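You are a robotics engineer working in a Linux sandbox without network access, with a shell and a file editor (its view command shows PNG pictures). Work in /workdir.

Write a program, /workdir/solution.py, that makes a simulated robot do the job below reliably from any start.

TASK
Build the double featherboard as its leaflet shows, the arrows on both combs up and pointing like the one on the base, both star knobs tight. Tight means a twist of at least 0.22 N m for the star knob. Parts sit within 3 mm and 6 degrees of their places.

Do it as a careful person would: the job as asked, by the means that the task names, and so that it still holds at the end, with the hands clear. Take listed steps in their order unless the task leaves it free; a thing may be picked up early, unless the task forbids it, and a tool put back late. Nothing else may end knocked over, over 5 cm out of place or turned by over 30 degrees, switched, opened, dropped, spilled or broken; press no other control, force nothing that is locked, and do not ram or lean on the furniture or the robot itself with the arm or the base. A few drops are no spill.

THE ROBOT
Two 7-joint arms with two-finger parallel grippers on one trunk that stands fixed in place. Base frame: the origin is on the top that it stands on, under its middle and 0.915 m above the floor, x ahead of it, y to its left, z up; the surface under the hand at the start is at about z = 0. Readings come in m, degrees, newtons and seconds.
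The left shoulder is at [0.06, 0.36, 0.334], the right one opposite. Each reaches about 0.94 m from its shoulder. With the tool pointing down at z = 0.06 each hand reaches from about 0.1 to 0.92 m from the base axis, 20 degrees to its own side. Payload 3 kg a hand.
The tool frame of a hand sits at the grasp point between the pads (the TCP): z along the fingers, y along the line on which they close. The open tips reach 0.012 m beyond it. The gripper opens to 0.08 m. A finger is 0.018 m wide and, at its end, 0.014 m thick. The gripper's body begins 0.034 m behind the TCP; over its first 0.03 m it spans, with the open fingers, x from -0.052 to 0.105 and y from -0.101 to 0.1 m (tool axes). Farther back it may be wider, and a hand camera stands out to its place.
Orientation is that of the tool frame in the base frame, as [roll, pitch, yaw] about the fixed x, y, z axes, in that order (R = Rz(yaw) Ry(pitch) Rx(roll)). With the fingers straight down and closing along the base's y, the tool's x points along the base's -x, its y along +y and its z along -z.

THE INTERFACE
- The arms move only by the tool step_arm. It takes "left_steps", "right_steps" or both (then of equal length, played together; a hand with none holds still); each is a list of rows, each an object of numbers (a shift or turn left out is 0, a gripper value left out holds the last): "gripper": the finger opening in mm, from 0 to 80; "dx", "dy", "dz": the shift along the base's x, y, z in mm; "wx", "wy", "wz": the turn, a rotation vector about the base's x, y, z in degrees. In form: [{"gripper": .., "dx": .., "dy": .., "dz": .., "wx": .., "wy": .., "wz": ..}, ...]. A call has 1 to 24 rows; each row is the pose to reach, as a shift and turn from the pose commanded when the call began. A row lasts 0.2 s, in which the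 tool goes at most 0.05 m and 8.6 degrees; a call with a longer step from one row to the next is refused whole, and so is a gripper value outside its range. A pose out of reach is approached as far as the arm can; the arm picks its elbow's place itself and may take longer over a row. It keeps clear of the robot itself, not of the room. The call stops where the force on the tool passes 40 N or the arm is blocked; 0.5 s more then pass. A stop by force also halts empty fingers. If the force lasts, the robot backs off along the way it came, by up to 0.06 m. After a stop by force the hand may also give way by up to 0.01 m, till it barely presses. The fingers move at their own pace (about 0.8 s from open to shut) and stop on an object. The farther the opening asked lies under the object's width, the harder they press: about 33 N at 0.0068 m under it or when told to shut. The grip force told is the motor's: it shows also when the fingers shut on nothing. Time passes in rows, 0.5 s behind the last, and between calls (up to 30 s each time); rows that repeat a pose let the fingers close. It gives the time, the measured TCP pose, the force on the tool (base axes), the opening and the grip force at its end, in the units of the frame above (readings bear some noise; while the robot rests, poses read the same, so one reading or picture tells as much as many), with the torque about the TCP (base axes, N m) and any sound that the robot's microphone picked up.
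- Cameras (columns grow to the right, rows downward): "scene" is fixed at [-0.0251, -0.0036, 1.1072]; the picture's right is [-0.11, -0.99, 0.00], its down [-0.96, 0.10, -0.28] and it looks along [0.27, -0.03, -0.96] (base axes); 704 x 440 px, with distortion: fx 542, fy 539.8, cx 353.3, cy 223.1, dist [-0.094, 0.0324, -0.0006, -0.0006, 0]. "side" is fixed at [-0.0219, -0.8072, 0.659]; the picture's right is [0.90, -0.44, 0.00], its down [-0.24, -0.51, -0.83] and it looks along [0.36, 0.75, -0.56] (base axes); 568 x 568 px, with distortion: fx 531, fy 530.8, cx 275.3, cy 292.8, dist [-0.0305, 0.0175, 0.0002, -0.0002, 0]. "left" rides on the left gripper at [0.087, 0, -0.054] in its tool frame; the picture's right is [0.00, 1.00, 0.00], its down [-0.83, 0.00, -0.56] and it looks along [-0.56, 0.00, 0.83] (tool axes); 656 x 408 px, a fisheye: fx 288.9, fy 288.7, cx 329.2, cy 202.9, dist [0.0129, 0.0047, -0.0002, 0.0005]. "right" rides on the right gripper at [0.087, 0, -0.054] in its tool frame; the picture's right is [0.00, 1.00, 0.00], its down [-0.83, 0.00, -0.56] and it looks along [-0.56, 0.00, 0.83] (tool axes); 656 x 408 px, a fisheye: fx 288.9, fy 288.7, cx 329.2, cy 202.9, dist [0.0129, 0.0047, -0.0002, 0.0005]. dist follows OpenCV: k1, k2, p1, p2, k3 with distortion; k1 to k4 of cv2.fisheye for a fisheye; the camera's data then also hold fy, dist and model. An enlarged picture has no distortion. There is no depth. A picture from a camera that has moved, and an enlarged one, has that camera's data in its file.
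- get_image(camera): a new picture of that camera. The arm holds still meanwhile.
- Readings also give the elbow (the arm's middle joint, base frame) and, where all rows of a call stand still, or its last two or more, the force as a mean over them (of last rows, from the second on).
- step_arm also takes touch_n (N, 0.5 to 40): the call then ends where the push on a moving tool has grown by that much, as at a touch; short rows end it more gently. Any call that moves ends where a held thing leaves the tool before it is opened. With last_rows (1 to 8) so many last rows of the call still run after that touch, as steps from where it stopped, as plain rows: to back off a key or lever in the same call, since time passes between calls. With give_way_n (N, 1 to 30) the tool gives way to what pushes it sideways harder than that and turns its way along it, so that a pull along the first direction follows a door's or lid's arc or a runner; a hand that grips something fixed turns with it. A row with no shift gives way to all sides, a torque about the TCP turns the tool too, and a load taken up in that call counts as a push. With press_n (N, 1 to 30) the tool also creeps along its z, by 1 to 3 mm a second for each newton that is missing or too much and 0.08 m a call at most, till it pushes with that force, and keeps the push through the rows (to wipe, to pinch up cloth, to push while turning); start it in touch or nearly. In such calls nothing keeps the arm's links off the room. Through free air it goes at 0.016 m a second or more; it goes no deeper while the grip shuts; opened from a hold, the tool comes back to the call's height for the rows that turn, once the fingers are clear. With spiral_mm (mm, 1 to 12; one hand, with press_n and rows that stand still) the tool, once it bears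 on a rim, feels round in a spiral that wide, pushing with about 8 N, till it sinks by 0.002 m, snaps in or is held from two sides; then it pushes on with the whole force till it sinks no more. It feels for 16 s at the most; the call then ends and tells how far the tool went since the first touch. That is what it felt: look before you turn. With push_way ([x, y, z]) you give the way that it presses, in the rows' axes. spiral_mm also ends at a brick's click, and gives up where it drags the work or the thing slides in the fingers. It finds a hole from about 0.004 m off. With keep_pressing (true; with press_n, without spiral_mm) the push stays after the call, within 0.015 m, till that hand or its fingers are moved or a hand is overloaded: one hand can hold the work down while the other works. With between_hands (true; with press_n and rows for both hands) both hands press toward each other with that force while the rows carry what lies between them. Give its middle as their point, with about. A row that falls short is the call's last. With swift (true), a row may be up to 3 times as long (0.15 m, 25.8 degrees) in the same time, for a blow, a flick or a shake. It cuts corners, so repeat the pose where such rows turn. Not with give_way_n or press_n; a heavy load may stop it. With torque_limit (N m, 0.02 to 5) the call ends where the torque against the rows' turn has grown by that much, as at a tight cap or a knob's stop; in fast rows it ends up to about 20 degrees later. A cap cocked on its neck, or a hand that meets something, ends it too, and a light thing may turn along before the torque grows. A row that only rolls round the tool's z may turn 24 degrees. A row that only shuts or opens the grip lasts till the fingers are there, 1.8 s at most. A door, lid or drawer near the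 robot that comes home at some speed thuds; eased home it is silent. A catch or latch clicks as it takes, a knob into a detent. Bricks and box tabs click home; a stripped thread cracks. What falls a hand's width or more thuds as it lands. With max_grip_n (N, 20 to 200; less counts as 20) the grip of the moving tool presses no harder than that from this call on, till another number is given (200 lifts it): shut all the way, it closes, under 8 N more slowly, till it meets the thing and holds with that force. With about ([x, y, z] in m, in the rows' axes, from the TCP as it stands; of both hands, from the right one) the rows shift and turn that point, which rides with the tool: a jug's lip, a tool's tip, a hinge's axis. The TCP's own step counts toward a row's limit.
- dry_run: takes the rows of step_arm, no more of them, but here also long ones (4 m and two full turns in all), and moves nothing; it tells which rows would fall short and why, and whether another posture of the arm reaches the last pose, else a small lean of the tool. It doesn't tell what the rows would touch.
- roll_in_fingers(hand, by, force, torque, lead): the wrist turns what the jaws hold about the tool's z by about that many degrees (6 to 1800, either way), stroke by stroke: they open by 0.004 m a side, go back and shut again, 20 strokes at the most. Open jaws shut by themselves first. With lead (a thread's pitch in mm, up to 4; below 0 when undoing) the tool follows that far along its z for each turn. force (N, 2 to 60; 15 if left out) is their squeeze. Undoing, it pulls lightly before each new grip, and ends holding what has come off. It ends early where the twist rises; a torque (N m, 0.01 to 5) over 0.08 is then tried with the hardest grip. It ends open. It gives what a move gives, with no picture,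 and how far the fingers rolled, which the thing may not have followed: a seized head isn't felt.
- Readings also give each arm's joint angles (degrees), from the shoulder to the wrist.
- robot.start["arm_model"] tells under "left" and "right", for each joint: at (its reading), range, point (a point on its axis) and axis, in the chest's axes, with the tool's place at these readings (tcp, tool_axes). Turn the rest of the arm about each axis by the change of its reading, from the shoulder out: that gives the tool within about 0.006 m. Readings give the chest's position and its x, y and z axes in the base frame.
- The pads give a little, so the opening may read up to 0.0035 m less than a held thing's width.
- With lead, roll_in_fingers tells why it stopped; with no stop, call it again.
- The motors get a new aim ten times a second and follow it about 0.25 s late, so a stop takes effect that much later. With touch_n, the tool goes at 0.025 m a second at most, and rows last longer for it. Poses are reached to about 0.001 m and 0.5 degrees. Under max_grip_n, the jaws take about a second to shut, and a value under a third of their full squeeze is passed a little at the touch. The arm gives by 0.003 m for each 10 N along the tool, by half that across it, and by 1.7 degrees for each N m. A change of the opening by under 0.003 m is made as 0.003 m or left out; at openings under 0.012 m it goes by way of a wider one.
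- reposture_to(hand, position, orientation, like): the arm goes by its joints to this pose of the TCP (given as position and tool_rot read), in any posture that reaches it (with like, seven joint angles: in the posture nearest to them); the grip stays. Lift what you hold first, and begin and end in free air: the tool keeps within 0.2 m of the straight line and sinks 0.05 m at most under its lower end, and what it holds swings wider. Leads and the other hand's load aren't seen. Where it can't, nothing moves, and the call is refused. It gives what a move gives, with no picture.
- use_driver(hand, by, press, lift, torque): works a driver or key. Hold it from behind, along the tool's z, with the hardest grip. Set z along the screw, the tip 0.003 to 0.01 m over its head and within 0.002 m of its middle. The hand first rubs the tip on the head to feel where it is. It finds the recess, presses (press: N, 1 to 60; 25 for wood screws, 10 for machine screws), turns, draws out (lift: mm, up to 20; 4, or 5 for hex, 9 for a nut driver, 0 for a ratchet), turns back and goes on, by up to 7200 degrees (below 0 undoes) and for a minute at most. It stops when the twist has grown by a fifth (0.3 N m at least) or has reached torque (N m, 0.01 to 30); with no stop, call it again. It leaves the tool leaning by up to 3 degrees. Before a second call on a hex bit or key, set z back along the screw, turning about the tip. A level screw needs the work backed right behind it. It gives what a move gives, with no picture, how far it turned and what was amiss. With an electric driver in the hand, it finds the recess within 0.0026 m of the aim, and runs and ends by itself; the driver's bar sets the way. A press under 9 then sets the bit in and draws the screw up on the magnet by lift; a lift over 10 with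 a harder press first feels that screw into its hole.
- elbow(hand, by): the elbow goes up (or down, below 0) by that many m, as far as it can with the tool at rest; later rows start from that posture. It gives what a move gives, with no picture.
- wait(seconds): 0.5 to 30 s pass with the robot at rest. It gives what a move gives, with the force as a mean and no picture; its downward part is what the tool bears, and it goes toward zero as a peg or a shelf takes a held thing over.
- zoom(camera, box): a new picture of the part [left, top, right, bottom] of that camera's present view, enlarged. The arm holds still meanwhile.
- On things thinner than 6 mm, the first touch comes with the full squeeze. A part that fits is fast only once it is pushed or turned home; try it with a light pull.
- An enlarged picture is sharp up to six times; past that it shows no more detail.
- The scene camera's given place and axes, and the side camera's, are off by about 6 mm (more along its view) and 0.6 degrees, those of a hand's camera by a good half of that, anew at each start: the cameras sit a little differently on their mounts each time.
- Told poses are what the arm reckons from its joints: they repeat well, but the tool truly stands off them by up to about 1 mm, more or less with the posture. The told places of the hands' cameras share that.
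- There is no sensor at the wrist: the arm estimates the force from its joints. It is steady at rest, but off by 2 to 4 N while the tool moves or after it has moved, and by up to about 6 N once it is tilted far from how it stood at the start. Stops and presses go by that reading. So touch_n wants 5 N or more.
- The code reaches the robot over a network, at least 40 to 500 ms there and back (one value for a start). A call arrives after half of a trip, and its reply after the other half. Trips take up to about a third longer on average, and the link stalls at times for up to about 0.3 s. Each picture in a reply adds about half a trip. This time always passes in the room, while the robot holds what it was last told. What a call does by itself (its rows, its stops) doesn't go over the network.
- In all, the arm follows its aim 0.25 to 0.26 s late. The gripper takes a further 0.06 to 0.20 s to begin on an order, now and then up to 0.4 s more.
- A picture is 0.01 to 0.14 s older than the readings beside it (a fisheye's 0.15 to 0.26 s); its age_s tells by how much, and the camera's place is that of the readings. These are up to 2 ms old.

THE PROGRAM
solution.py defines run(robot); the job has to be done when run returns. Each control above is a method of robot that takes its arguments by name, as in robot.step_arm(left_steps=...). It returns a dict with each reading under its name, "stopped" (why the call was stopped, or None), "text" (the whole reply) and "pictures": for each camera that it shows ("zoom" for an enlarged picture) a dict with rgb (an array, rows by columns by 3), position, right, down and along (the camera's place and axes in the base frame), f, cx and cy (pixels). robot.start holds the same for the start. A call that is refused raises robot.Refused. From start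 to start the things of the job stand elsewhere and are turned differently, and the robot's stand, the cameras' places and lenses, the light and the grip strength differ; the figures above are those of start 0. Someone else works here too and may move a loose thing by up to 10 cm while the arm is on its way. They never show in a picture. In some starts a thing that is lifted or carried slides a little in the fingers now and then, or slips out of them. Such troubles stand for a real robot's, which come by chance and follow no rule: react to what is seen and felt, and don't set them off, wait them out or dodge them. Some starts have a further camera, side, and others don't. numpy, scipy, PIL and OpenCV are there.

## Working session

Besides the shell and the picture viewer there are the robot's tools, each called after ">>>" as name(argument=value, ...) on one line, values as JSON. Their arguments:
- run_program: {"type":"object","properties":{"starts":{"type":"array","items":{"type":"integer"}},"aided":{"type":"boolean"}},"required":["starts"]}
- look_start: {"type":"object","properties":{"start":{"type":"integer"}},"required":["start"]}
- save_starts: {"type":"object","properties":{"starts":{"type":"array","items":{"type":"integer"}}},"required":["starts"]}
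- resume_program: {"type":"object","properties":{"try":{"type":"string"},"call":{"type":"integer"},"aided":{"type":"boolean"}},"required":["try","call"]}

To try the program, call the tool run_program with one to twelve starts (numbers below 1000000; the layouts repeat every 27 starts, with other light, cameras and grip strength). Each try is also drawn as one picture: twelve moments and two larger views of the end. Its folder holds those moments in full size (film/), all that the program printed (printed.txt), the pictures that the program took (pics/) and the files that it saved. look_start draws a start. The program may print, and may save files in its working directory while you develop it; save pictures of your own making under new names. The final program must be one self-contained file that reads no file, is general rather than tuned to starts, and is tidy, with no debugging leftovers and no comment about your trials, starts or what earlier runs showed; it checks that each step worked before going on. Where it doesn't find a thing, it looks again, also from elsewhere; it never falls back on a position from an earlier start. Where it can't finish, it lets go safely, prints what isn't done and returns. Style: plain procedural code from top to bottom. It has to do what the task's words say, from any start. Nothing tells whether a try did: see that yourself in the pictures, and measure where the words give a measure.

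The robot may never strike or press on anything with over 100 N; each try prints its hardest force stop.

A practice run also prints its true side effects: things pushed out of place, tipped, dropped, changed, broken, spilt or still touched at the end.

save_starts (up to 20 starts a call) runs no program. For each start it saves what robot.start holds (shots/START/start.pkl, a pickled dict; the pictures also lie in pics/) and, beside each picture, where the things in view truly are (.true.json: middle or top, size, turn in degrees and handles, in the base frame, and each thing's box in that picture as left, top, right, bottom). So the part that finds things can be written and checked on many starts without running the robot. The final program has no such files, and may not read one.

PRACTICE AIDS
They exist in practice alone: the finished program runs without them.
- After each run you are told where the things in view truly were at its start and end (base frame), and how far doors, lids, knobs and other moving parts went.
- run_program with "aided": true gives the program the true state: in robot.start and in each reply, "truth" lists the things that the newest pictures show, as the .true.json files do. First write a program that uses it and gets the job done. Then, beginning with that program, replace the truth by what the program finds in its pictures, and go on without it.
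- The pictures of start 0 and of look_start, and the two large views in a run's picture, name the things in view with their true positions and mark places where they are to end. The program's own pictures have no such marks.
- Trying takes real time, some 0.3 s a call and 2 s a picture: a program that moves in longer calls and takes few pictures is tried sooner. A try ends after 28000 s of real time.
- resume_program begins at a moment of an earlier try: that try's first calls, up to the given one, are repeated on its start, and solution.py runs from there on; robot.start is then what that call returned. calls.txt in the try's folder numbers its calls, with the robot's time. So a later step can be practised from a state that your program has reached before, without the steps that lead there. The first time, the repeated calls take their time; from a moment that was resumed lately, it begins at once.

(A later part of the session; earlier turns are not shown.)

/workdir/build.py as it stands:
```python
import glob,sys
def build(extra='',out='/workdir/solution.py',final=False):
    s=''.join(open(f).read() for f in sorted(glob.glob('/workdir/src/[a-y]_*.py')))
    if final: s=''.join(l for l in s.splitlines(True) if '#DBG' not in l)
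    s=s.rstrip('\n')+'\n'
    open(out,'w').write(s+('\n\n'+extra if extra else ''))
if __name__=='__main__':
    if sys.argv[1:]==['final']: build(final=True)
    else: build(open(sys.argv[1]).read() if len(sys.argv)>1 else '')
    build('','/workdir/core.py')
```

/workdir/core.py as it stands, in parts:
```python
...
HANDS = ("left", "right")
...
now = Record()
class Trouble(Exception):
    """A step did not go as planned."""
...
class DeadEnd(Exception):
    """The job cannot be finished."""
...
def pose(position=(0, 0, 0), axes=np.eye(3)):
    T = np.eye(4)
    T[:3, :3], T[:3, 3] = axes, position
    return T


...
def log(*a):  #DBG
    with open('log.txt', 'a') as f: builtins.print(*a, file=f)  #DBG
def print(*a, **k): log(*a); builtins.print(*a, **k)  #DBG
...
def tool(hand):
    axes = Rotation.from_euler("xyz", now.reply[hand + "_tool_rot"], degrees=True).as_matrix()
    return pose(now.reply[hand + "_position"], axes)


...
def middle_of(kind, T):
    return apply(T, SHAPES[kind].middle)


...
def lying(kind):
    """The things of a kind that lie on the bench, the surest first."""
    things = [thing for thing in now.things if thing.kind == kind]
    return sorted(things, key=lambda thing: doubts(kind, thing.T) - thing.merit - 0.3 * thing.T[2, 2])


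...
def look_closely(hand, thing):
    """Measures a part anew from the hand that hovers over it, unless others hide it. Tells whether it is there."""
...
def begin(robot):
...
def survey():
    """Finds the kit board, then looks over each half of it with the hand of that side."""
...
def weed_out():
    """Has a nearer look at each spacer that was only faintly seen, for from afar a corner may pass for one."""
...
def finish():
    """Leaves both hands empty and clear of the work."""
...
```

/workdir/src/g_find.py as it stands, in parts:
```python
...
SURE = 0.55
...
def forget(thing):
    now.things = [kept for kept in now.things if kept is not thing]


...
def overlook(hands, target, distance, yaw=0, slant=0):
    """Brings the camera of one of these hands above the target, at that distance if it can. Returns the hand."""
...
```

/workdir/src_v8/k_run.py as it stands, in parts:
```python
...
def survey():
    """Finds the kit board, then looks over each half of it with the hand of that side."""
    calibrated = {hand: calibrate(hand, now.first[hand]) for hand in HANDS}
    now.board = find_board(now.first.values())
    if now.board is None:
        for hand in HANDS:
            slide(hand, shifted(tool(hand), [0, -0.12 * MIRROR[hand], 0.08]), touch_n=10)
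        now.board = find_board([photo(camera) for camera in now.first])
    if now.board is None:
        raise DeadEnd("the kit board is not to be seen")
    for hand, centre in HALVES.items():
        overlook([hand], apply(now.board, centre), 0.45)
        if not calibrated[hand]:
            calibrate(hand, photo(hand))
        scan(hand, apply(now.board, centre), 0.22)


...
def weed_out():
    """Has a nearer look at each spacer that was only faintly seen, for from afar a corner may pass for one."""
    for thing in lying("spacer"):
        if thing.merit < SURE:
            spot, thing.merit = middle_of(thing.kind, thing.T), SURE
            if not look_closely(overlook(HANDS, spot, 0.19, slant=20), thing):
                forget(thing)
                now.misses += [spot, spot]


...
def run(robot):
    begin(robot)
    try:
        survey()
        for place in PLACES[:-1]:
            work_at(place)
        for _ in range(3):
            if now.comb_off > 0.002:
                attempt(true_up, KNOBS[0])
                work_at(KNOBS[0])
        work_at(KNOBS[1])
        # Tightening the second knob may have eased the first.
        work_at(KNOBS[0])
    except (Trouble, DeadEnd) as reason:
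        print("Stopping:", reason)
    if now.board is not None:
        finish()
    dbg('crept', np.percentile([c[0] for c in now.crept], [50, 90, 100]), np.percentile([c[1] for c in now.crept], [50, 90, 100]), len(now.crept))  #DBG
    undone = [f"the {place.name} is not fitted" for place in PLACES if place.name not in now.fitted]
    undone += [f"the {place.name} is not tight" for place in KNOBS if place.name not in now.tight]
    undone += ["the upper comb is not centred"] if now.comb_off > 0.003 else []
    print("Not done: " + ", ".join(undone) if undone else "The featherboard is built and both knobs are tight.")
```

```bash
cd /workdir; python3 - <<'EOF'
p='/workdir/src/k_run.py'; s=open(p).read()
s=s.replace('''        raise DeadEnd("the kit board is not to be seen")
''','''        raise DeadEnd("the kit board is not to be seen")
    now.spot = now.board[:3, 3]
''')
s=s.replace('''            spot, thing.merit = middle_of(thing.kind, thing.T), SURE
            if not look_closely(overlook(HANDS, spot, 0.19, slant=20), thing):
                forget(thing)
                now.misses += [spot, spot]
''','''            now.spot, thing.merit = middle_of(thing.kind, thing.T), SURE
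            if not look_closely(overlook(HANDS, now.spot, 0.19, slant=20), thing):
                forget(thing)
                now.misses += [now.spot] * 2
''')
s=s.replace('''    except (Trouble, DeadEnd) as reason:
        print("Stopping:", reason)
''','''    except Exception as reason:
        print("Stopping:", reason)
        if not isinstance(reason, (Trouble, DeadEnd)): print(__import__('traceback').format_exc())  #DBG
''')
open(p,'w').write(s)
EOF
grep -n "now.spot" src/*.py | cut -c1-170; cat exp/drops.py; sed -n '/^def measure_board/,/^def lying_ways/p' src/g_find.py;  sed -n '/for yaw in range(-20, 21, 2)/,/^def measure_board/p' src/g_find.py
```

```text
src/b_arm.py:205:            now.held[hand], now.spot = None, apply(tool(hand) @ grip.T, SHAPES[grip.kind].middle)
src/i_hand.py:117:    now.spot, plan = middle_of(thing.kind, thing.T), None
src/i_hand.py:133:        now.misses += [] if isinstance(trouble, Refusal) else [now.spot]
src/i_hand.py:155:    now.spot = middle_of(thing.kind, thing.T) + plan.distance * plan.way
src/j_fit.py:141:    grip, now.spot = now.held[hand], base_pose()[:3, 3]
src/j_fit.py:191:    now.spot = base_pose()[:3, 3]
src/k_run.py:11:    now.board, now.board_colour, now.spot, now.misses, now.failed_grasps = None, {}, None, [], []
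src/k_run.py:27:    now.spot = now.board[:3, 3]
src/k_run.py:55:            now.spot, thing.merit = middle_of(thing.kind, thing.T), SURE
src/k_run.py:56:            if not look_closely(overlook(HANDS, now.spot, 0.19, slant=20), thing):
src/k_run.py:58:                now.misses += [now.spot] * 2
src/k_run.py:149:    target, bases = np.r_[now.spot[:2], BOARD_TOP], lying("base")
_thread = thread_on_stud
_run = run
_centre = centre_comb
def thread_on_stud(hand, place, plan):
    todo = now.drops.get(place.name)
    if todo:
        dx, dy = todo.pop(0)
        grip = now.held[hand]
        seat = tool_for(grip, place, yaw_of(hand))
        at = shifted(seat, (STUD_TOP + 0.022 - (THREAD_START if grip.kind == "knob" else place.spot[2])) * UP + [dx, dy, 0])
        glide(hand, at)
        dbg('DROP', place.name, dx, dy)
        now.spot = apply(tool(hand) @ grip.T, SHAPES[grip.kind].middle)
        release(hand, 0.016)
        raise Trouble("dropped on purpose")
    return _thread(hand, place, plan)
def centre_comb(hand, place, lift):
    if place is UPPER_COMB and lift and now.misplace:
        place = Record(spot=np.array([0.0019, 0, 0]))
    return _centre(hand, place, lift)
def run(robot):
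    r = np.random.default_rng(int(abs(robot.start['left_position'][0] * 1e4 + robot.start['right_position'][1] * 1e5)))
    pick = lambda lo, hi: [(round(r.uniform(lo, hi), 3), round(r.uniform(-0.02, 0.02), 3))]
    now.drops = {r.choice(["lower comb", "upper comb"]): pick(-0.02, 0.07), r.choice(["first spacer", "second spacer"]): pick(-0.03, 0.03),
                 r.choice(["first washer", "second washer"]): pick(-0.03, 0.03), r.choice(["first knob", "second knob"]): pick(-0.03, 0.03)}
    now.misplace = False
    print(now.drops, now.misplace)
    _run(robot)
def measure_board(overview):
    """Fits the kit board's outline to the rim of the blue in a view. Returns the board's colour there."""
    colour = np.median(overview.image[silhouette(overview, "board", now.board, -0.02) & overview.valid], 0) + 4
    red, _, blue = np.moveaxis(np.log((overview.image + 4) / colour), -1, 0)
    is_blue = cv2.GaussianBlur(100 * (blue - red > -0.22).astype(np.float32), (0, 0), 1)
    rim = Record(**dict(vars(overview), image=np.dstack([is_blue] * 3), noise=1.0))
    now.board = refine(rim, "board", now.board, [20, 20, 0.1, 0.05, 0.05, 2], searches=(16, 12, 8, 6, 4, 3, 2))
    return colour


def lying_ways(kind):
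    for yaw in range(-20, 21, 2):
        stencil = np.zeros((221, 221), np.float32)
        corners = (rectangle(-1, 1, -1, 1) * BOARD_SIZE[:2] / 2 / grain) @ turn(UP, yaw)[:2, :2].T + 110
        cv2.fillConvexPoly(stencil, corners[:, ::-1].round().astype(np.int32), 1)
        _, best, _, (column, row) = cv2.minMaxLoc(cv2.filter2D(votes, -1, stencil, borderType=cv2.BORDER_CONSTANT))
        options.append((best, pose([xs[row], ys[column], 0], turn(UP, yaw))))
    best, T = best_of(options)
    return T if best > 0.25 * BOARD_SIZE[:2].prod() / grain ** 2 else None


def measure_board(overview):
```

```bash
cd /workdir; cat > exp/faults.py <<'EOF'
import os
_r = np.random.default_rng(int.from_bytes(os.urandom(4), 'little'))
def _hit(p, name):
    if getattr(now, 'spot', None) is not None and len(now.board_colour) == 2 and now.reply['time_s'] < 2000 and _r.random() < p:
        log('INJECT', name, [f.name for f in __import__('traceback').extract_stack()[-7:-2]])
        return True
    return False
_glide, _plan_way, _reposture, _locate_base, _look_closely, _look_at_held, _look_at_place, _roll = glide, plan_way, reposture, locate_base, look_closely, look_at_held, look_at_place, roll
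def glide(hand, T, **o):
    if _hit(0.025, 'glide'):
        here = tool(hand)
        _glide(hand, pose((here[:3, 3] + T[:3, 3]) / 2, here[:3, :3]), **o)
        raise Trouble('INJ glide')
    return _glide(hand, T, **o)
def plan_way(hand, goal):
    if _hit(0.03, 'way'): raise Trouble('INJ way')
    return _plan_way(hand, goal)
def reposture(hand, posture):
    _reposture(hand, posture)
    if _hit(0.015, 'reposture'): raise Trouble('INJ reposture')
def roll(hand, degrees):
    _roll(hand, degrees)
    if _hit(0.015, 'roll'): raise Trouble('INJ roll')
def locate_base(hand):
    return False if _hit(0.03, 'locate') else _locate_base(hand)
def look_closely(hand, thing):
    return False if _hit(0.05, 'closely') else _look_closely(hand, thing)
def look_at_held(hand):
    return False if _hit(0.04, 'held') else _look_at_held(hand)
def look_at_place(hand, place):
    merit, T, others = _look_at_place(hand, place)
    return (0.1 if _hit(0.05, 'place') else merit), T, others
EOF
python3 build.py exp/faults.py
```

```text
(no output)
```

>>> run_program(starts=[212,222,200,201,202,204,207,209])

```text
start 212: the program ran to its end; ended at 1092 s after 661 calls; force stops 0; side effects: none; picture: runs/049_start212/film.png
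truly, at the start (base frame, m): maple featherboard comb middle [0.285, 0.234, 0.027], turned -90.0 degrees; aluminium spacer middle [0.183, -0.298, 0.011], turned 89.0 degrees; brass washer middle [0.27, -0.235, 0.021], turned -180.0 degrees; maple featherboard comb middle [0.415, 0.234, 0.027], turned -90.0 degrees; aluminium spacer middle [0.389, -0.393, 0.01], turned 55.0 degrees; brass washer middle [0.36, -0.235, 0.021], turned -180.0 degrees; star knob middle [0.335, -0.302, 0.024], turned 71.0 degrees; star knob middle [0.44, -0.033, 0.024], turned 104.0 degrees; featherboard leaflet middle [0.63, 0.249, 0.133], turned -90.0 degrees; trivet leaflet middle [0.631, -0.2, 0.133], turned -90.0 degrees; steel bench weight middle [0.32, -0.641, 0.101], turned -90.0 degrees; blue kit board middle [0.36, 0.0, 0.01], turned -90.0 degrees; ear defenders middle [0.58, -0.516, 0.041], turned -90.0 degrees; dowel box lid middle [0.32, -0.641, 0.068], turned -96.0 degrees; fixings box latch middle [0.464, -0.691, 0.141], turned to 0.0 degrees (shut 0.0, open 100.0); featherboard base middle [0.287, 0.0, 0.051], turned -90.0 degrees
truly, at the end (base frame, m): maple featherboard comb middle [0.327, -0.001, 0.069], turned -92.0 degrees; aluminium spacer middle [0.31, -0.046, 0.052], turned -119.0 degrees; brass washer middle [0.311, 0.044, 0.077], turned -1.0 degrees; maple featherboard comb middle [0.326, -0.002, 0.035], turned -90.0 degrees; aluminium spacer middle [0.311, 0.044, 0.052], turned 144.0 degrees; brass washer middle [0.31, -0.045, 0.077], turned -100.0 degrees; star knob middle [0.31, -0.046, 0.09], turned 45.0 degrees; star knob middle [0.311, 0.044, 0.09], turned -42.0 degrees; fixings box latch middle [0.464, -0.691, 0.141], turned to 0.0 degrees (shut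 0.0, open 100.0); steel bench weight middle [0.32, -0.641, 0.101], turned -90.0 degrees; ear defenders middle [0.58, -0.516, 0.041], turned -90.0 degrees; dowel box lid middle [0.32, -0.641, 0.068], turned -96.0 degrees; featherboard leaflet middle [0.63, 0.249, 0.133], turned -90.0 degrees; trivet leaflet middle [0.631, -0.2, 0.133], turned -90.0 degrees; dowel box middle [0.32, -0.641, 0.03], turned -96.0 degrees
truly, parts that move: fixings box latch turns from 0 (shut) to 100 (open) degrees: 0 at the start, 0 to 0 on the way, 0 at the end
At the lower comb: INJ reposture
At the second spacer: the spacer is not where it was
At the second spacer: the spacer is not where it was
At the second spacer: INJ reposture
At the first washer: INJ reposture
At the second washer: INJ way
At the second washer: INJ way
At the second knob: INJ reposture
The featherboard is built and both knobs are tight.

start 222: the program ran to its end; ended at 1031 s after 658 calls; force stops 0; side effects: none; picture: runs/049_start222/film.png
truly, at the start (base frame, m): maple featherboard comb middle [0.285, 0.234, 0.027], turned -90.0 degrees; aluminium spacer middle [0.335, -0.404, 0.011], turned -175.0 degrees; brass washer middle [0.27, -0.235, 0.021], turned 180.0 degrees; maple featherboard comb middle [0.415, 0.234, 0.027], turned -90.0 degrees; aluminium spacer middle [0.414, 0.112, 0.022], turned -52.0 degrees; brass washer middle [0.36, -0.235, 0.021], turned 180.0 degrees; star knob middle [0.431, -0.274, 0.024], turned 50.0 degrees; star knob middle [0.241, -0.317, 0.024], turned 80.0 degrees; featherboard leaflet middle [0.631, 0.245, 0.133], turned -89.0 degrees; trivet leaflet middle [0.631, -0.2, 0.133], turned -90.0 degrees; ear defenders middle [0.58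, -0.516, 0.041], turned -90.0 degrees; fixings box latch middle [0.464, -0.691, 0.141], turned to 0.0 degrees (shut 0.0, open 100.0); steel bench weight middle [0.32, -0.641, 0.101], turned -90.0 degrees; blue kit board middle [0.36, 0.0, 0.01], turned -90.0 degrees; dowel box lid middle [0.32, -0.641, 0.068], turned -96.0 degrees
truly, at the end (base frame, m): maple featherboard comb middle [0.325, 0.0, 0.069], turned -90.0 degrees; aluminium spacer middle [0.311, -0.046, 0.052], turned -60.0 degrees; brass washer middle [0.31, -0.045, 0.077], turned 179.0 degrees; maple featherboard comb middle [0.325, -0.001, 0.035], turned -90.0 degrees; aluminium spacer middle [0.312, 0.044, 0.052], turned -81.0 degrees; brass washer middle [0.311, 0.045, 0.077], turned -176.0 degrees; star knob middle [0.311, 0.045, 0.09], turned -111.0 degrees; star knob middle [0.311, -0.045, 0.09], turned -136.0 degrees; fixings box latch middle [0.464, -0.691, 0.141], turned to 0.0 degrees (shut 0.0, open 100.0); steel bench weight middle [0.32, -0.641, 0.101], turned -90.0 degrees; ear defenders middle [0.58, -0.516, 0.041], turned -90.0 degrees; dowel box lid middle [0.32, -0.641, 0.068], turned -96.0 degrees; featherboard leaflet middle [0.631, 0.245, 0.133], turned -89.0 degrees; trivet leaflet middle [0.631, -0.2, 0.133], turned -90.0 degrees; dowel box middle [0.32, -0.641, 0.03], turned -96.0 degrees; hinge middle [0.53, -0.745, 0.093], turned -90.0 degrees
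truly, parts that move: fixings box latch turns from 0 (shut) to 100 (open) degrees: 0 at the start, 0 to 0 on the way, 0 at the end
At the lower comb: INJ way
At the lower comb: the comb cannot be fitted as it sits in the hand
At the first spacer: INJ glide
At the first spacer: INJ glide
At the second spacer: INJ glide
At the second spacer: INJ glide
The featherboard is built and both knobs are tight.

start 200: the program ran to its end; ended at 1097 s after 665 calls; force stops 0; side effects: none; picture: runs/049_start200/film.png
truly, at the start (base frame, m): maple featherboard comb middle [0.235, 0.234, 0.027], turned -90.0 degrees; aluminium spacer middle [0.274, -0.406, 0.011], turned -179.0 degrees; brass washer middle [0.22, -0.235, 0.021], turned 180.0 degrees; maple featherboard comb middle [0.365, 0.234, 0.027], turned -90.0 degrees; aluminium spacer middle [0.379, -0.243, 0.022], turned -41.0 degrees; brass washer middle [0.31, -0.235, 0.021], turned 180.0 degrees; star knob middle [0.403, -0.083, 0.024], turned 144.0 degrees; star knob middle [0.219, -0.319, 0.024], turned -1.0 degrees; featherboard leaflet middle [0.587, 0.238, 0.133], turned -89.0 degrees; trivet leaflet middle [0.581, -0.2, 0.133], turned -90.0 degrees; ear defenders middle [0.53, -0.516, 0.041], turned -90.0 degrees; blue kit board middle [0.31, 0.0, 0.01], turned -90.0 degrees; featherboard base middle [0.237, 0.0, 0.051], turned -90.0 degrees
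truly, at the end (base frame, m): maple featherboard comb middle [0.275, -0.001, 0.035], turned -91.0 degrees; aluminium spacer middle [0.26, -0.046, 0.052], turned 44.0 degrees; brass washer middle [0.261, -0.045, 0.077], turned -165.0 degrees; maple featherboard comb middle [0.276, -0.003, 0.069], turned -92.0 degrees; aluminium spacer middle [0.261, 0.044, 0.052], turned -73.0 degrees; brass washer middle [0.261, 0.044, 0.077], turned -2.0 degrees; star knob middle [0.261, 0.044, 0.09], turned -43.0 degrees; star knob middle [0.261, -0.046, 0.09], turned 42.0 degrees; ear defenders middle [0.53, -0.516, 0.041], turned -90.0 degrees; fixings box latch middle [0.414, -0.691, 0.141], turned to 0.0 degrees (shut 0.0, open 100.0); featherboard leaflet middle [0.587, 0.238, 0.133], turned -89.0 degrees; steel bench weight middle [0.27, -0.641, 0.101], turned -90.0 degrees; trivet leaflet middle [0.581, -0.2, 0.133], turned -90.0 degrees; dowel box lid middle [0.27, -0.641, 0.068], turned -96.0 degrees; hinge middle [0.48, -0.745, 0.093], turned -90.0 degrees; dowel box middle [0.27, -0.641, 0.03], turned -96.0 degrees
truly, parts that move: fixings box latch turns from 0 (shut) to 100 (open) degrees: 0 at the start, 0 to 0 on the way, 0 at the end
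At the second spacer: the spacer is not where it was
At the first washer: INJ glide
At the second washer: INJ reposture
At the first knob: INJ way
At the second knob: INJ roll
At the second knob: INJ roll
The featherboard is built and both knobs are tight.

start 201: the program ran to its end; ended at 1395 s after 744 calls; force stops 0; side effects: none; picture: runs/049_start201/film.png
truly, at the start (base frame, m): maple featherboard comb middle [0.285, 0.334, 0.027], turned -90.0 degrees; aluminium spacer middle [0.306, -0.054, 0.022], turned 155.0 degrees; brass washer middle [0.27, -0.135, 0.021], turned 180.0 degrees; maple featherboard comb middle [0.415, 0.334, 0.027], turned -90.0 degrees; aluminium spacer middle [0.215, 0.165, 0.022], turned -5.0 degrees; brass washer middle [0.36, -0.135, 0.021], turned 180.0 degrees; star knob middle [0.394, -0.003, 0.024], turned 92.0 degrees; star knob middle [0.298, -0.294, 0.012], turned -100.0 degrees; featherboard leaflet middle [0.634, 0.34, 0.133], turned -90.0 degrees; trivet leaflet middle [0.631, -0.1, 0.133], turned -90.0 degrees; blue kit board middle [0.36, 0.1, 0.01], turned -90.0 degrees; featherboard base middle [0.287, 0.1, 0.051], turned -90.0 degrees
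truly, at the end (base frame, m): maple featherboard comb middle [0.324, 0.098, 0.035], turned -90.0 degrees; aluminium spacer middle [0.31, 0.144, 0.052], turned 66.0 degrees; brass washer middle [0.309, 0.055, 0.077], turned -63.0 degrees; maple featherboard comb middle [0.324, 0.098, 0.069], turned -91.0 degrees; aluminium spacer middle [0.31, 0.055, 0.052], turned -15.0 degrees; brass washer middle [0.31, 0.145, 0.077], turned 177.0 degrees; star knob middle [0.31, 0.055, 0.09], turned -105.0 degrees; star knob middle [0.31, 0.145, 0.09], turned -55.0 degrees; fixings box latch middle [0.464, -0.591, 0.141], turned to 0.0 degrees (shut 0.0, open 100.0); steel bench weight middle [0.32, -0.541, 0.101], turned -90.0 degrees; dowel box lid middle [0.32, -0.541, 0.068], turned -96.0 degrees; ear defenders middle [0.58, -0.416, 0.041], turned -90.0 degrees; featherboard leaflet middle [0.634, 0.34, 0.133], turned -90.0 degrees; hinge middle [0.53, -0.645, 0.093], turned -90.0 degrees; dowel box middle [0.32, -0.541, 0.03], turned -96.0 degrees; fixings box lid middle [0.53, -0.741, 0.15], turned -90.0 degrees
truly, parts that move: fixings box latch turns from 0 (shut) to 100 (open) degrees: 0 at the start, 0 to 0 on the way, 0 at the end
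At the lower comb: INJ glide
At the first spacer: a spacer slipped out of the right hand
At the first spacer: the first spacer is not seen to sit in its place
Looking on, as INJ way
Looking on, as INJ reposture
At the second spacer: a spacer slipped out of the right hand
At the upper comb: the comb is not where it was
At the first washer: INJ reposture
At the second washer: INJ glide
At the second washer: the washer is not where it was
At the first knob: INJ roll
At the first knob: INJ way
The featherboard is built and both knobs are tight.

start 202: the program ran to its end; ended at 1008 s after 622 calls; force stops 0; side effects: none; picture: runs/049_start202/film.png
truly, at the start (base frame, m): maple featherboard comb middle [0.235, 0.184, 0.027], turned -90.0 degrees; aluminium spacer middle [0.382, 0.007, 0.022], turned 180.0 degrees; brass washer middle [0.22, -0.285, 0.021], turned 180.0 degrees; maple featherboard comb middle [0.365, 0.184, 0.027], turned -90.0 degrees; aluminium spacer middle [0.417, -0.213, 0.022], turned -131.0 degrees; brass washer middle [0.31, -0.285, 0.021], turned 180.0 degrees; star knob middle [0.223, -0.197, 0.024], turned -121.0 degrees; star knob middle [0.173, -0.443, 0.012], turned -128.0 degrees; ear defenders middle [0.53, -0.566, 0.041], turned -90.0 degrees; fixings box latch middle [0.414, -0.741, 0.141], turned to 0.0 degrees (shut 0.0, open 100.0); trivet leaflet middle [0.581, -0.25, 0.133], turned -90.0 degrees; steel bench weight middle [0.27, -0.691, 0.101], turned -90.0 degrees; featherboard leaflet middle [0.588, 0.218, 0.133], turned -89.0 degrees; dowel box lid middle [0.27, -0.691, 0.068], turned -96.0 degrees; hinge middle [0.48, -0.795, 0.093], turned -90.0 degrees; dowel box middle [0.27, -0.691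, 0.03], turned -96.0 degrees
truly, at the end (base frame, m): maple featherboard comb middle [0.274, -0.051, 0.035], turned -91.0 degrees; aluminium spacer middle [0.26, -0.005, 0.052], turned 179.0 degrees; brass washer middle [0.26, -0.005, 0.077], turned -17.0 degrees; maple featherboard comb middle [0.275, -0.052, 0.069], turned -92.0 degrees; aluminium spacer middle [0.259, -0.096, 0.052], turned -104.0 degrees; brass washer middle [0.259, -0.095, 0.077], turned 21.0 degrees; star knob middle [0.261, -0.005, 0.09], turned -40.0 degrees; star knob middle [0.26, -0.095, 0.09], turned -174.0 degrees; featherboard leaflet middle [0.588, 0.218, 0.133], turned -89.0 degrees; trivet leaflet middle [0.581, -0.25, 0.133], turned -90.0 degrees; ear defenders middle [0.53, -0.566, 0.041], turned -90.0 degrees; fixings box latch middle [0.414, -0.741, 0.141], turned to 0.0 degrees (shut 0.0, open 100.0); steel bench weight middle [0.27, -0.691, 0.101], turned -90.0 degrees; dowel box lid middle [0.27, -0.691, 0.068], turned -96.0 degrees
truly, parts that move: fixings box latch turns from 0 (shut) to 100 (open) degrees: 0 at the start, 0 to 0 on the way, 0 at the end
At the lower comb: the comb cannot be fitted as it sits in the hand
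At the lower comb: INJ glide
At the lower comb: INJ glide
At the upper comb: the comb cannot be fitted as it sits in the hand
At the second washer: INJ glide
At the first knob: INJ way
At the first knob: INJ reposture
The featherboard is built and both knobs are tight.

start 204: the program ran to its end; ended at 1353 s after 632 calls; force stops 0; side effects: none; picture: runs/049_start204/film.png
truly, at the start (base frame, m): maple featherboard comb middle [0.285, 0.334, 0.027], turned -90.0 degrees; aluminium spacer middle [0.394, -0.271, 0.022], turned -165.0 degrees; brass washer middle [0.27, -0.135, 0.021], turned 180.0 degrees; maple featherboard comb middle [0.415, 0.334, 0.027], turned -90.0 degrees; aluminium spacer middle [0.193, -0.214, 0.01], turned -56.0 degrees; brass washer middle [0.36, -0.135, 0.021], turned 180.0 degrees; star knob middle [0.414, -0.006, 0.024], turned -28.0 degrees; star knob middle [0.431, -0.095, 0.024], turned -166.0 degrees; featherboard leaflet middle [0.635, 0.341, 0.133], turned -91.0 degrees; trivet leaflet middle [0.631, -0.1, 0.133], turned -90.0 degrees; ear defenders middle [0.58, -0.416, 0.041], turned -90.0 degrees; fixings box latch middle [0.464, -0.591, 0.141], turned to 0.0 degrees (shut 0.0, open 100.0); blue kit board middle [0.36, 0.1, 0.01], turned -90.0 degrees; hinge middle [0.53, -0.645, 0.093], turned -90.0 degrees; featherboard base middle [0.287, 0.1, 0.051], turned -90.0 degrees; steel bench weight middle [0.32, -0.541, 0.101], turned -90.0 degrees
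truly, at the end (base frame, m): maple featherboard comb middle [0.326, 0.1, 0.035], turned -90.0 degrees; aluminium spacer middle [0.311, 0.055, 0.052], turned -135.0 degrees; brass washer middle [0.311, 0.146, 0.077], turned 16.0 degrees; maple featherboard comb middle [0.325, 0.1, 0.069], turned -90.0 degrees; aluminium spacer middle [0.311, 0.145, 0.052], turned -56.0 degrees; brass washer middle [0.311, 0.056, 0.077], turned -180.0 degrees; star knob middle [0.312, 0.145, 0.09], turned 20.0 degrees; star knob middle [0.311, 0.055, 0.09], turned 14.0 degrees; fixings box latch middle [0.464, -0.591, 0.141], turned to 0.0 degrees (shut 0.0, open 100.0); steel bench weight middle [0.32, -0.541, 0.101], turned -90.0 degrees; dowel box lid middle [0.32, -0.541, 0.068], turned -96.0 degrees; ear defenders middle [0.58, -0.416, 0.041], turned -90.0 degrees; featherboard leaflet middle [0.635, 0.341, 0.133], turned -91.0 degrees; hinge middle [0.53, -0.645, 0.093], turned -90.0 degrees; dowel box middle [0.32, -0.541, 0.03], turned -96.0 degrees; fixings box lid middle [0.53, -0.741, 0.15], turned -90.0 degrees
truly, parts that move: fixings box latch turns from 0 (shut) to 100 (open) degrees: 0 at the start, 0 to 0 on the way, 0 at the end
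At the second spacer: the spacer is not where it was
At the upper comb: INJ glide
At the upper comb: INJ reposture
At the first washer: the washer is not where it was
At the second washer: the washer is not where it was
At the second washer: a washer slipped out of the left hand
At the first knob: the first knob is not seen on its stud
At the first knob: INJ way
At the second knob: INJ reposture
The featherboard is built and both knobs are tight.

start 207: the program ran to its end; ended at 1125 s after 682 calls; force stops 0; side effects: none; picture: runs/049_start207/film.png
truly, at the start (base frame, m): maple featherboard comb middle [0.235, 0.234, 0.027], turned -90.0 degrees; aluminium spacer middle [0.373, 0.059, 0.022], turned 21.0 degrees; brass washer middle [0.22, -0.235, 0.021], turned 180.0 degrees; maple featherboard comb middle [0.365, 0.234, 0.027], turned -90.0 degrees; aluminium spacer middle [0.262, 0.111, 0.022], turned 3.0 degrees; brass washer middle [0.31, -0.235, 0.021], turned 180.0 degrees; star knob middle [0.374, -0.128, 0.024], turned 174.0 degrees; star knob middle [0.329, -0.002, 0.024], turned -112.0 degrees; featherboard leaflet middle [0.581, 0.24, 0.133], turned -90.0 degrees; trivet leaflet middle [0.581, -0.2, 0.133], turned -90.0 degrees; ear defenders middle [0.53, -0.516, 0.041], turned -90.0 degrees; blue kit board middle [0.31, 0.0, 0.01], turned -90.0 degrees; featherboard base middle [0.237, 0.0, 0.051], turned -90.0 degrees
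truly, at the end (base frame, m): maple featherboard comb middle [0.275, -0.001, 0.035], turned -90.0 degrees; aluminium spacer middle [0.259, 0.045, 0.052], turned -70.0 degrees; brass washer middle [0.259, 0.044, 0.077], turned 14.0 degrees; maple featherboard comb middle [0.274, -0.002, 0.069], turned -92.0 degrees; aluminium spacer middle [0.259, -0.045, 0.052], turned 13.0 degrees; brass washer middle [0.259, -0.045, 0.077], turned -101.0 degrees; star knob middle [0.259, -0.045, 0.09], turned -60.0 degrees; star knob middle [0.26, 0.045, 0.09], turned -122.0 degrees; ear defenders middle [0.53, -0.516, 0.041], turned -90.0 degrees; fixings box latch middle [0.414, -0.691, 0.141], turned to 0.0 degrees (shut 0.0, open 100.0); featherboard leaflet middle [0.581, 0.24, 0.133], turned -90.0 degrees; steel bench weight middle [0.27, -0.641, 0.101], turned -90.0 degrees; trivet leaflet middle [0.581, -0.2, 0.133], turned -90.0 degrees; dowel box lid middle [0.27, -0.641, 0.068], turned -96.0 degrees; hinge middle [0.48, -0.745, 0.093], turned -90.0 degrees; dowel box middle [0.27, -0.641, 0.03], turned -96.0 degrees
truly, parts that move: fixings box latch turns from 0 (shut) to 100 (open) degrees: 0 at the start, 0 to 0 on the way, 0 at the end
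At the second spacer: the right hand got no proper hold of a spacer
At the second spacer: INJ glide
At the second spacer: INJ way
At the second spacer: INJ way
At the upper comb: INJ glide
At the second washer: INJ glide
At the second washer: INJ reposture
At the first knob: the knob is not where it was
At the second knob: INJ way
The featherboard is built and both knobs are tight.

start 209: the program ran to its end; ended at 1450 s after 936 calls; force stops 0; side effects: none; picture: runs/049_start209/film.png
truly, at the start (base frame, m): maple featherboard comb middle [0.235, 0.334, 0.027], turned -90.0 degrees; aluminium spacer middle [0.429, -0.085, 0.022], turned -52.0 degrees; brass washer middle [0.22, -0.135, 0.021], turned 180.0 degrees; maple featherboard comb middle [0.365, 0.334, 0.027], turned -90.0 degrees; aluminium spacer middle [0.164, -0.071, 0.022], turned -31.0 degrees; brass washer middle [0.31, -0.135, 0.021], turned 180.0 degrees; star knob middle [0.39, -0.003, 0.024], turned -178.0 degrees; star knob middle [0.24, -0.274, 0.024], turned 62.0 degrees; trivet leaflet middle [0.581, -0.1, 0.133], turned -90.0 degrees; featherboard leaflet middle [0.582, 0.353, 0.133], turned -90.0 degrees; ear defenders middle [0.53, -0.416, 0.041], turned -90.0 degrees
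truly, at the end (base frame, m): maple featherboard comb middle [0.277, 0.102, 0.035], turned -89.0 degrees; aluminium spacer middle [0.261, 0.147, 0.052], turned -43.0 degrees; brass washer middle [0.263, 0.058, 0.077], turned -91.0 degrees; maple featherboard comb middle [0.278, 0.101, 0.069], turned -90.0 degrees; aluminium spacer middle [0.263, 0.058, 0.052], turned 170.0 degrees; brass washer middle [0.261, 0.147, 0.077], turned 164.0 degrees; star knob middle [0.263, 0.058, 0.09], turned 16.0 degrees; star knob middle [0.262, 0.148, 0.09], turned -94.0 degrees; fixings box latch middle [0.414, -0.591, 0.141], turned to 0.0 degrees (shut 0.0, open 100.0); steel bench weight middle [0.27, -0.541, 0.101], turned -90.0 degrees; featherboard leaflet middle [0.582, 0.353, 0.133], turned -90.0 degrees; ear defenders middle [0.53, -0.416, 0.041], turned -90.0 degrees; dowel box lid middle [0.27, -0.541, 0.068], turned -96.0 degrees; hinge middle [0.48, -0.645, 0.093], turned -90.0 degrees; fixings box lid middle [0.48, -0.741, 0.15], turned -90.0 degrees; dowel box middle [0.27, -0.541, 0.03], turned -96.0 degrees
truly, parts that move: fixings box latch turns from 0 (shut) to 100 (open) degrees: 0 at the start, 0 to 0 on the way, 0 at the end
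At the first spacer: a spacer slipped out of the right hand
At the first spacer: INJ reposture
At the second spacer: INJ glide
At the second spacer: the spacer is not where it was
At the second spacer: a spacer slipped out of the left hand
At the first washer: the washer is not where it was
At the second washer: INJ glide
At the second washer: INJ reposture
At the second washer: INJ glide
At the first knob: INJ glide
At the first knob: INJ glide
At the first knob: the first knob is not seen on its stud
At the first knob: INJ way
At the second knob: INJ reposture
At the second knob: INJ way
At the second knob: INJ glide
At the second knob: INJ glide
At the second knob: the knob cannot be fitted as it sits in the hand
At the second knob: INJ reposture
At the first knob: INJ reposture
The featherboard is built and both knobs are tight.
```

```bash
cd /workdir; grep -v -E "^\[[0-9]+\] (base|held|stroke|wring|over the|lowered|seated|fitting|centre|SPIRAL|grasp)" runs/049_start212/log.txt | cut -c1-330 | head -42
```

```text
[5] scan left [0.327 0.186 0.012] [('comb', [413, 236, 26], 180, 0.62), ('comb', [283, 236, 27], 2, 0.8), ('base', [285, 1, 28], 0, 0.62), ('knob', [437, -32, 24], 0, 0.62)]
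[25] scan right [ 0.332  -0.2511  0.012 ] [('comb', [413, 236, 26], 180, 0.62), ('comb', [283, 236, 27], 2, 0.8), ('base', [285, 1, 28], 0, 0.62), ('knob', [437, -32, 24], 0, 0.62), ('spacer', [182, -299, 11], 91, 0.56), ('spacer', [388, -394, 10], 1, 0.56), ('knob', [334, -303, 24], 3, 0.84), ('washer', [359, -236, 21], 0, 0.74
[25] plan right comb plan_fitting lean 10 yaw 90 cost 20 148
INJECT reposture ['attempt', 'bring_part', 'pick_up', 'travel', 'follow_way']
At the lower comb: INJ reposture
[47] scan left [0.2825 0.2356 0.012 ] [('base', [285, 1, 28], 0, 0.62), ('knob', [437, -32, 24], 0, 0.62), ('spacer', [182, -299, 11], 91, 0.56), ('spacer', [388, -394, 10], 1, 0.56), ('knob', [334, -303, 24], 3, 0.84), ('washer', [359, -236, 21], 0, 0.74), ('washer', [269, -236, 21], 0, 0.95), ('comb', [413, 236, 26], 180, 0.63
[47] plan left comb plan_handover lean 0 yaw -90 cost 30 292
[73] hover left comb 0.72 then 0.72 colour True at [0.4147 0.2352 0.0263] moved [ 1.6 -0.6  0.5] tilt 180
[138] inspect right lower comb 0.79 True off [ 0.9 -0.3  1.3] tilt 6.9 yaw 0.6
[138] plan right spacer plan_fitting lean 0 yaw -90 cost 10 144
[146] hover right spacer 0.71 then 0.70 colour True at [ 0.3894 -0.3925  0.01  ] moved [1.3 1.2 0. ] tilt 0
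[180] inspect right first spacer 0.67 True off [-0.4026 -0.236   0.0372] tilt 0.1 yaw -0.0
[180] plan right spacer plan_setting_down lean 48 yaw -1 cost 224 351
[188] hover right spacer 0.71 then 0.71 colour True at [ 0.1823 -0.2982  0.0115] moved [0.5311 0.6731 0.4915] tilt 90
[201] put down right spacer tilt 7 at [ 0.3588 -0.1602  0.0233] lean 35
[202] refused right [  1.1  -3.2   9.8 161.5   9.8  69.7   4.5] [  -1.1   12.8   27.1  140.3   10.8   60.4 -161. ] other [ -9.3 -34.1  -0.1 147.3   0.   66.8  -9.2]
[218] plan right spacer plan_fitting lean 10 yaw 0 cost 20 113
INJECT closely ['run', 'work_at', 'attempt', 'bring_part', 'pick_up']
At the second spacer: the spacer is not where it was
[232] scan right [ 0.3587 -0.1598  0.012 ] [('comb', [283, 236, 27], 0, 0.8), ('base', [286, 0, 28], 0, 0.49), ('washer', [269, -236, 21], 1, 0.87), ('spacer', [358, -160, 22], 0, 0.91), ('knob', [334, -303, 24], 1, 0.72), ('washer', [359, -236, 21], 0, 0.83), ('knob', [439, -33, 24], 1, 0.55)]
INJECT place ['work_at', 'attempt', 'take_stock', 'look_over_base', 'inspect']
[243] inspect right second spacer 0.10 False off [ 1.5 -0.3  1.4] tilt 6.1 yaw 0.0
[243] on top right [('base', [287, -1, 28], 0, 0.49), ('knob', [439, -33, 24], 1, 0.55)]
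[243] plan right spacer plan_fitting lean 0 yaw -60 cost 0 97
INJECT closely ['run', 'work_at', 'attempt', 'bring_part', 'pick_up']
At the second spacer: the spacer is not where it was
[253] scan right [ 0.3577 -0.1601  0.012 ] [('comb', [283, 236, 27], 0, 0.8), ('base', [286, 0, 28], 0, 0.55), ('washer', [269, -236, 21], 1, 0.86), ('spacer', [358, -160, 22], 0, 0.92), ('knob', [334, -303, 24], 1, 0.69), ('washer', [359, -236, 21], 1, 0.8), ('knob', [439, -33, 24], 2, 0.53)]
INJECT reposture ['attempt', 'take_stock', 'look_over_base', 'overlook', 'follow_way']
At the second spacer: INJ reposture
[266] scan right [ 0.3577 -0.1601  0.012 ] [('comb', [283, 236, 27], 0, 0.8), ('base', [286, -1, 28], 0, 0.55), ('washer', [269, -236, 21], 1, 0.87), ('spacer', [358, -160, 22], 0, 0.93), ('knob', [334, -303, 24], 1, 0.7), ('washer', [359, -236, 21], 1, 0.81), ('knob', [439, -33, 24], 2, 0.54)]
[278] inspect right second spacer 0.08 False off [ 2.1 -0.2  1.5] tilt 5.6 yaw 0.0
[278] on top right [('base', [286, -1, 28], 0, 0.55), ('knob', [439, -33, 24], 2, 0.54)]
[278] plan right spacer plan_fitting lean 0 yaw 45 cost 0 107
[285] hover right spacer 0.89 then 0.88 colour True at [ 0.3583 -0.1602  0.022 ] moved [ 0.5103 -0.1816 -0.1331] tilt 0
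[322] inspect right second spacer 0.61 True off [-0.0471 -0.0881 -0.1369] tilt 0.1 yaw 0.0
[322] plan right comb plan_fitting lean 0 yaw 90 cost 30 153
[328] hover right comb 0.79 then 0.79 colour True at [0.2854 0.2338 0.0266] moved [ 2.2 -2.  -0. ] tilt 0
[328] plan right comb plan_fitting lean 0 yaw -270 cost 30 100
[333] hover right comb 0.80 then 0.80 colour True at [0.2855 0.234  0.0265] moved [ 0.1605  0.1707 -0.1806] tilt 0
[372] inspect right upper comb 0.70 True off [ 0.5 -0.5  2.5] tilt 13.9 yaw -0.2
[372] plan left washer plan_fitting lean 0 yaw 15 cost 26 254
[383] hover left washer 0.77 then 0.75 colour True at [ 0.269  -0.2348  0.021 ] moved [0.1 1.1 0.1] tilt 0
```

```bash
cd /workdir; cat > exp/weed.py <<'EOF'
def run(robot):
    begin(robot); survey()
    for thing in lying('spacer'): print('before', (1000 * middle_of('spacer', thing.T)).round(), round(thing.merit, 2)); thing.merit = 0.5
    weed_out()
    for thing in lying('spacer'): print('after', (1000 * middle_of('spacer', thing.T)).round())
    finish()
EOF
python3 build.py exp/weed.py
```

```text
(no output)
```

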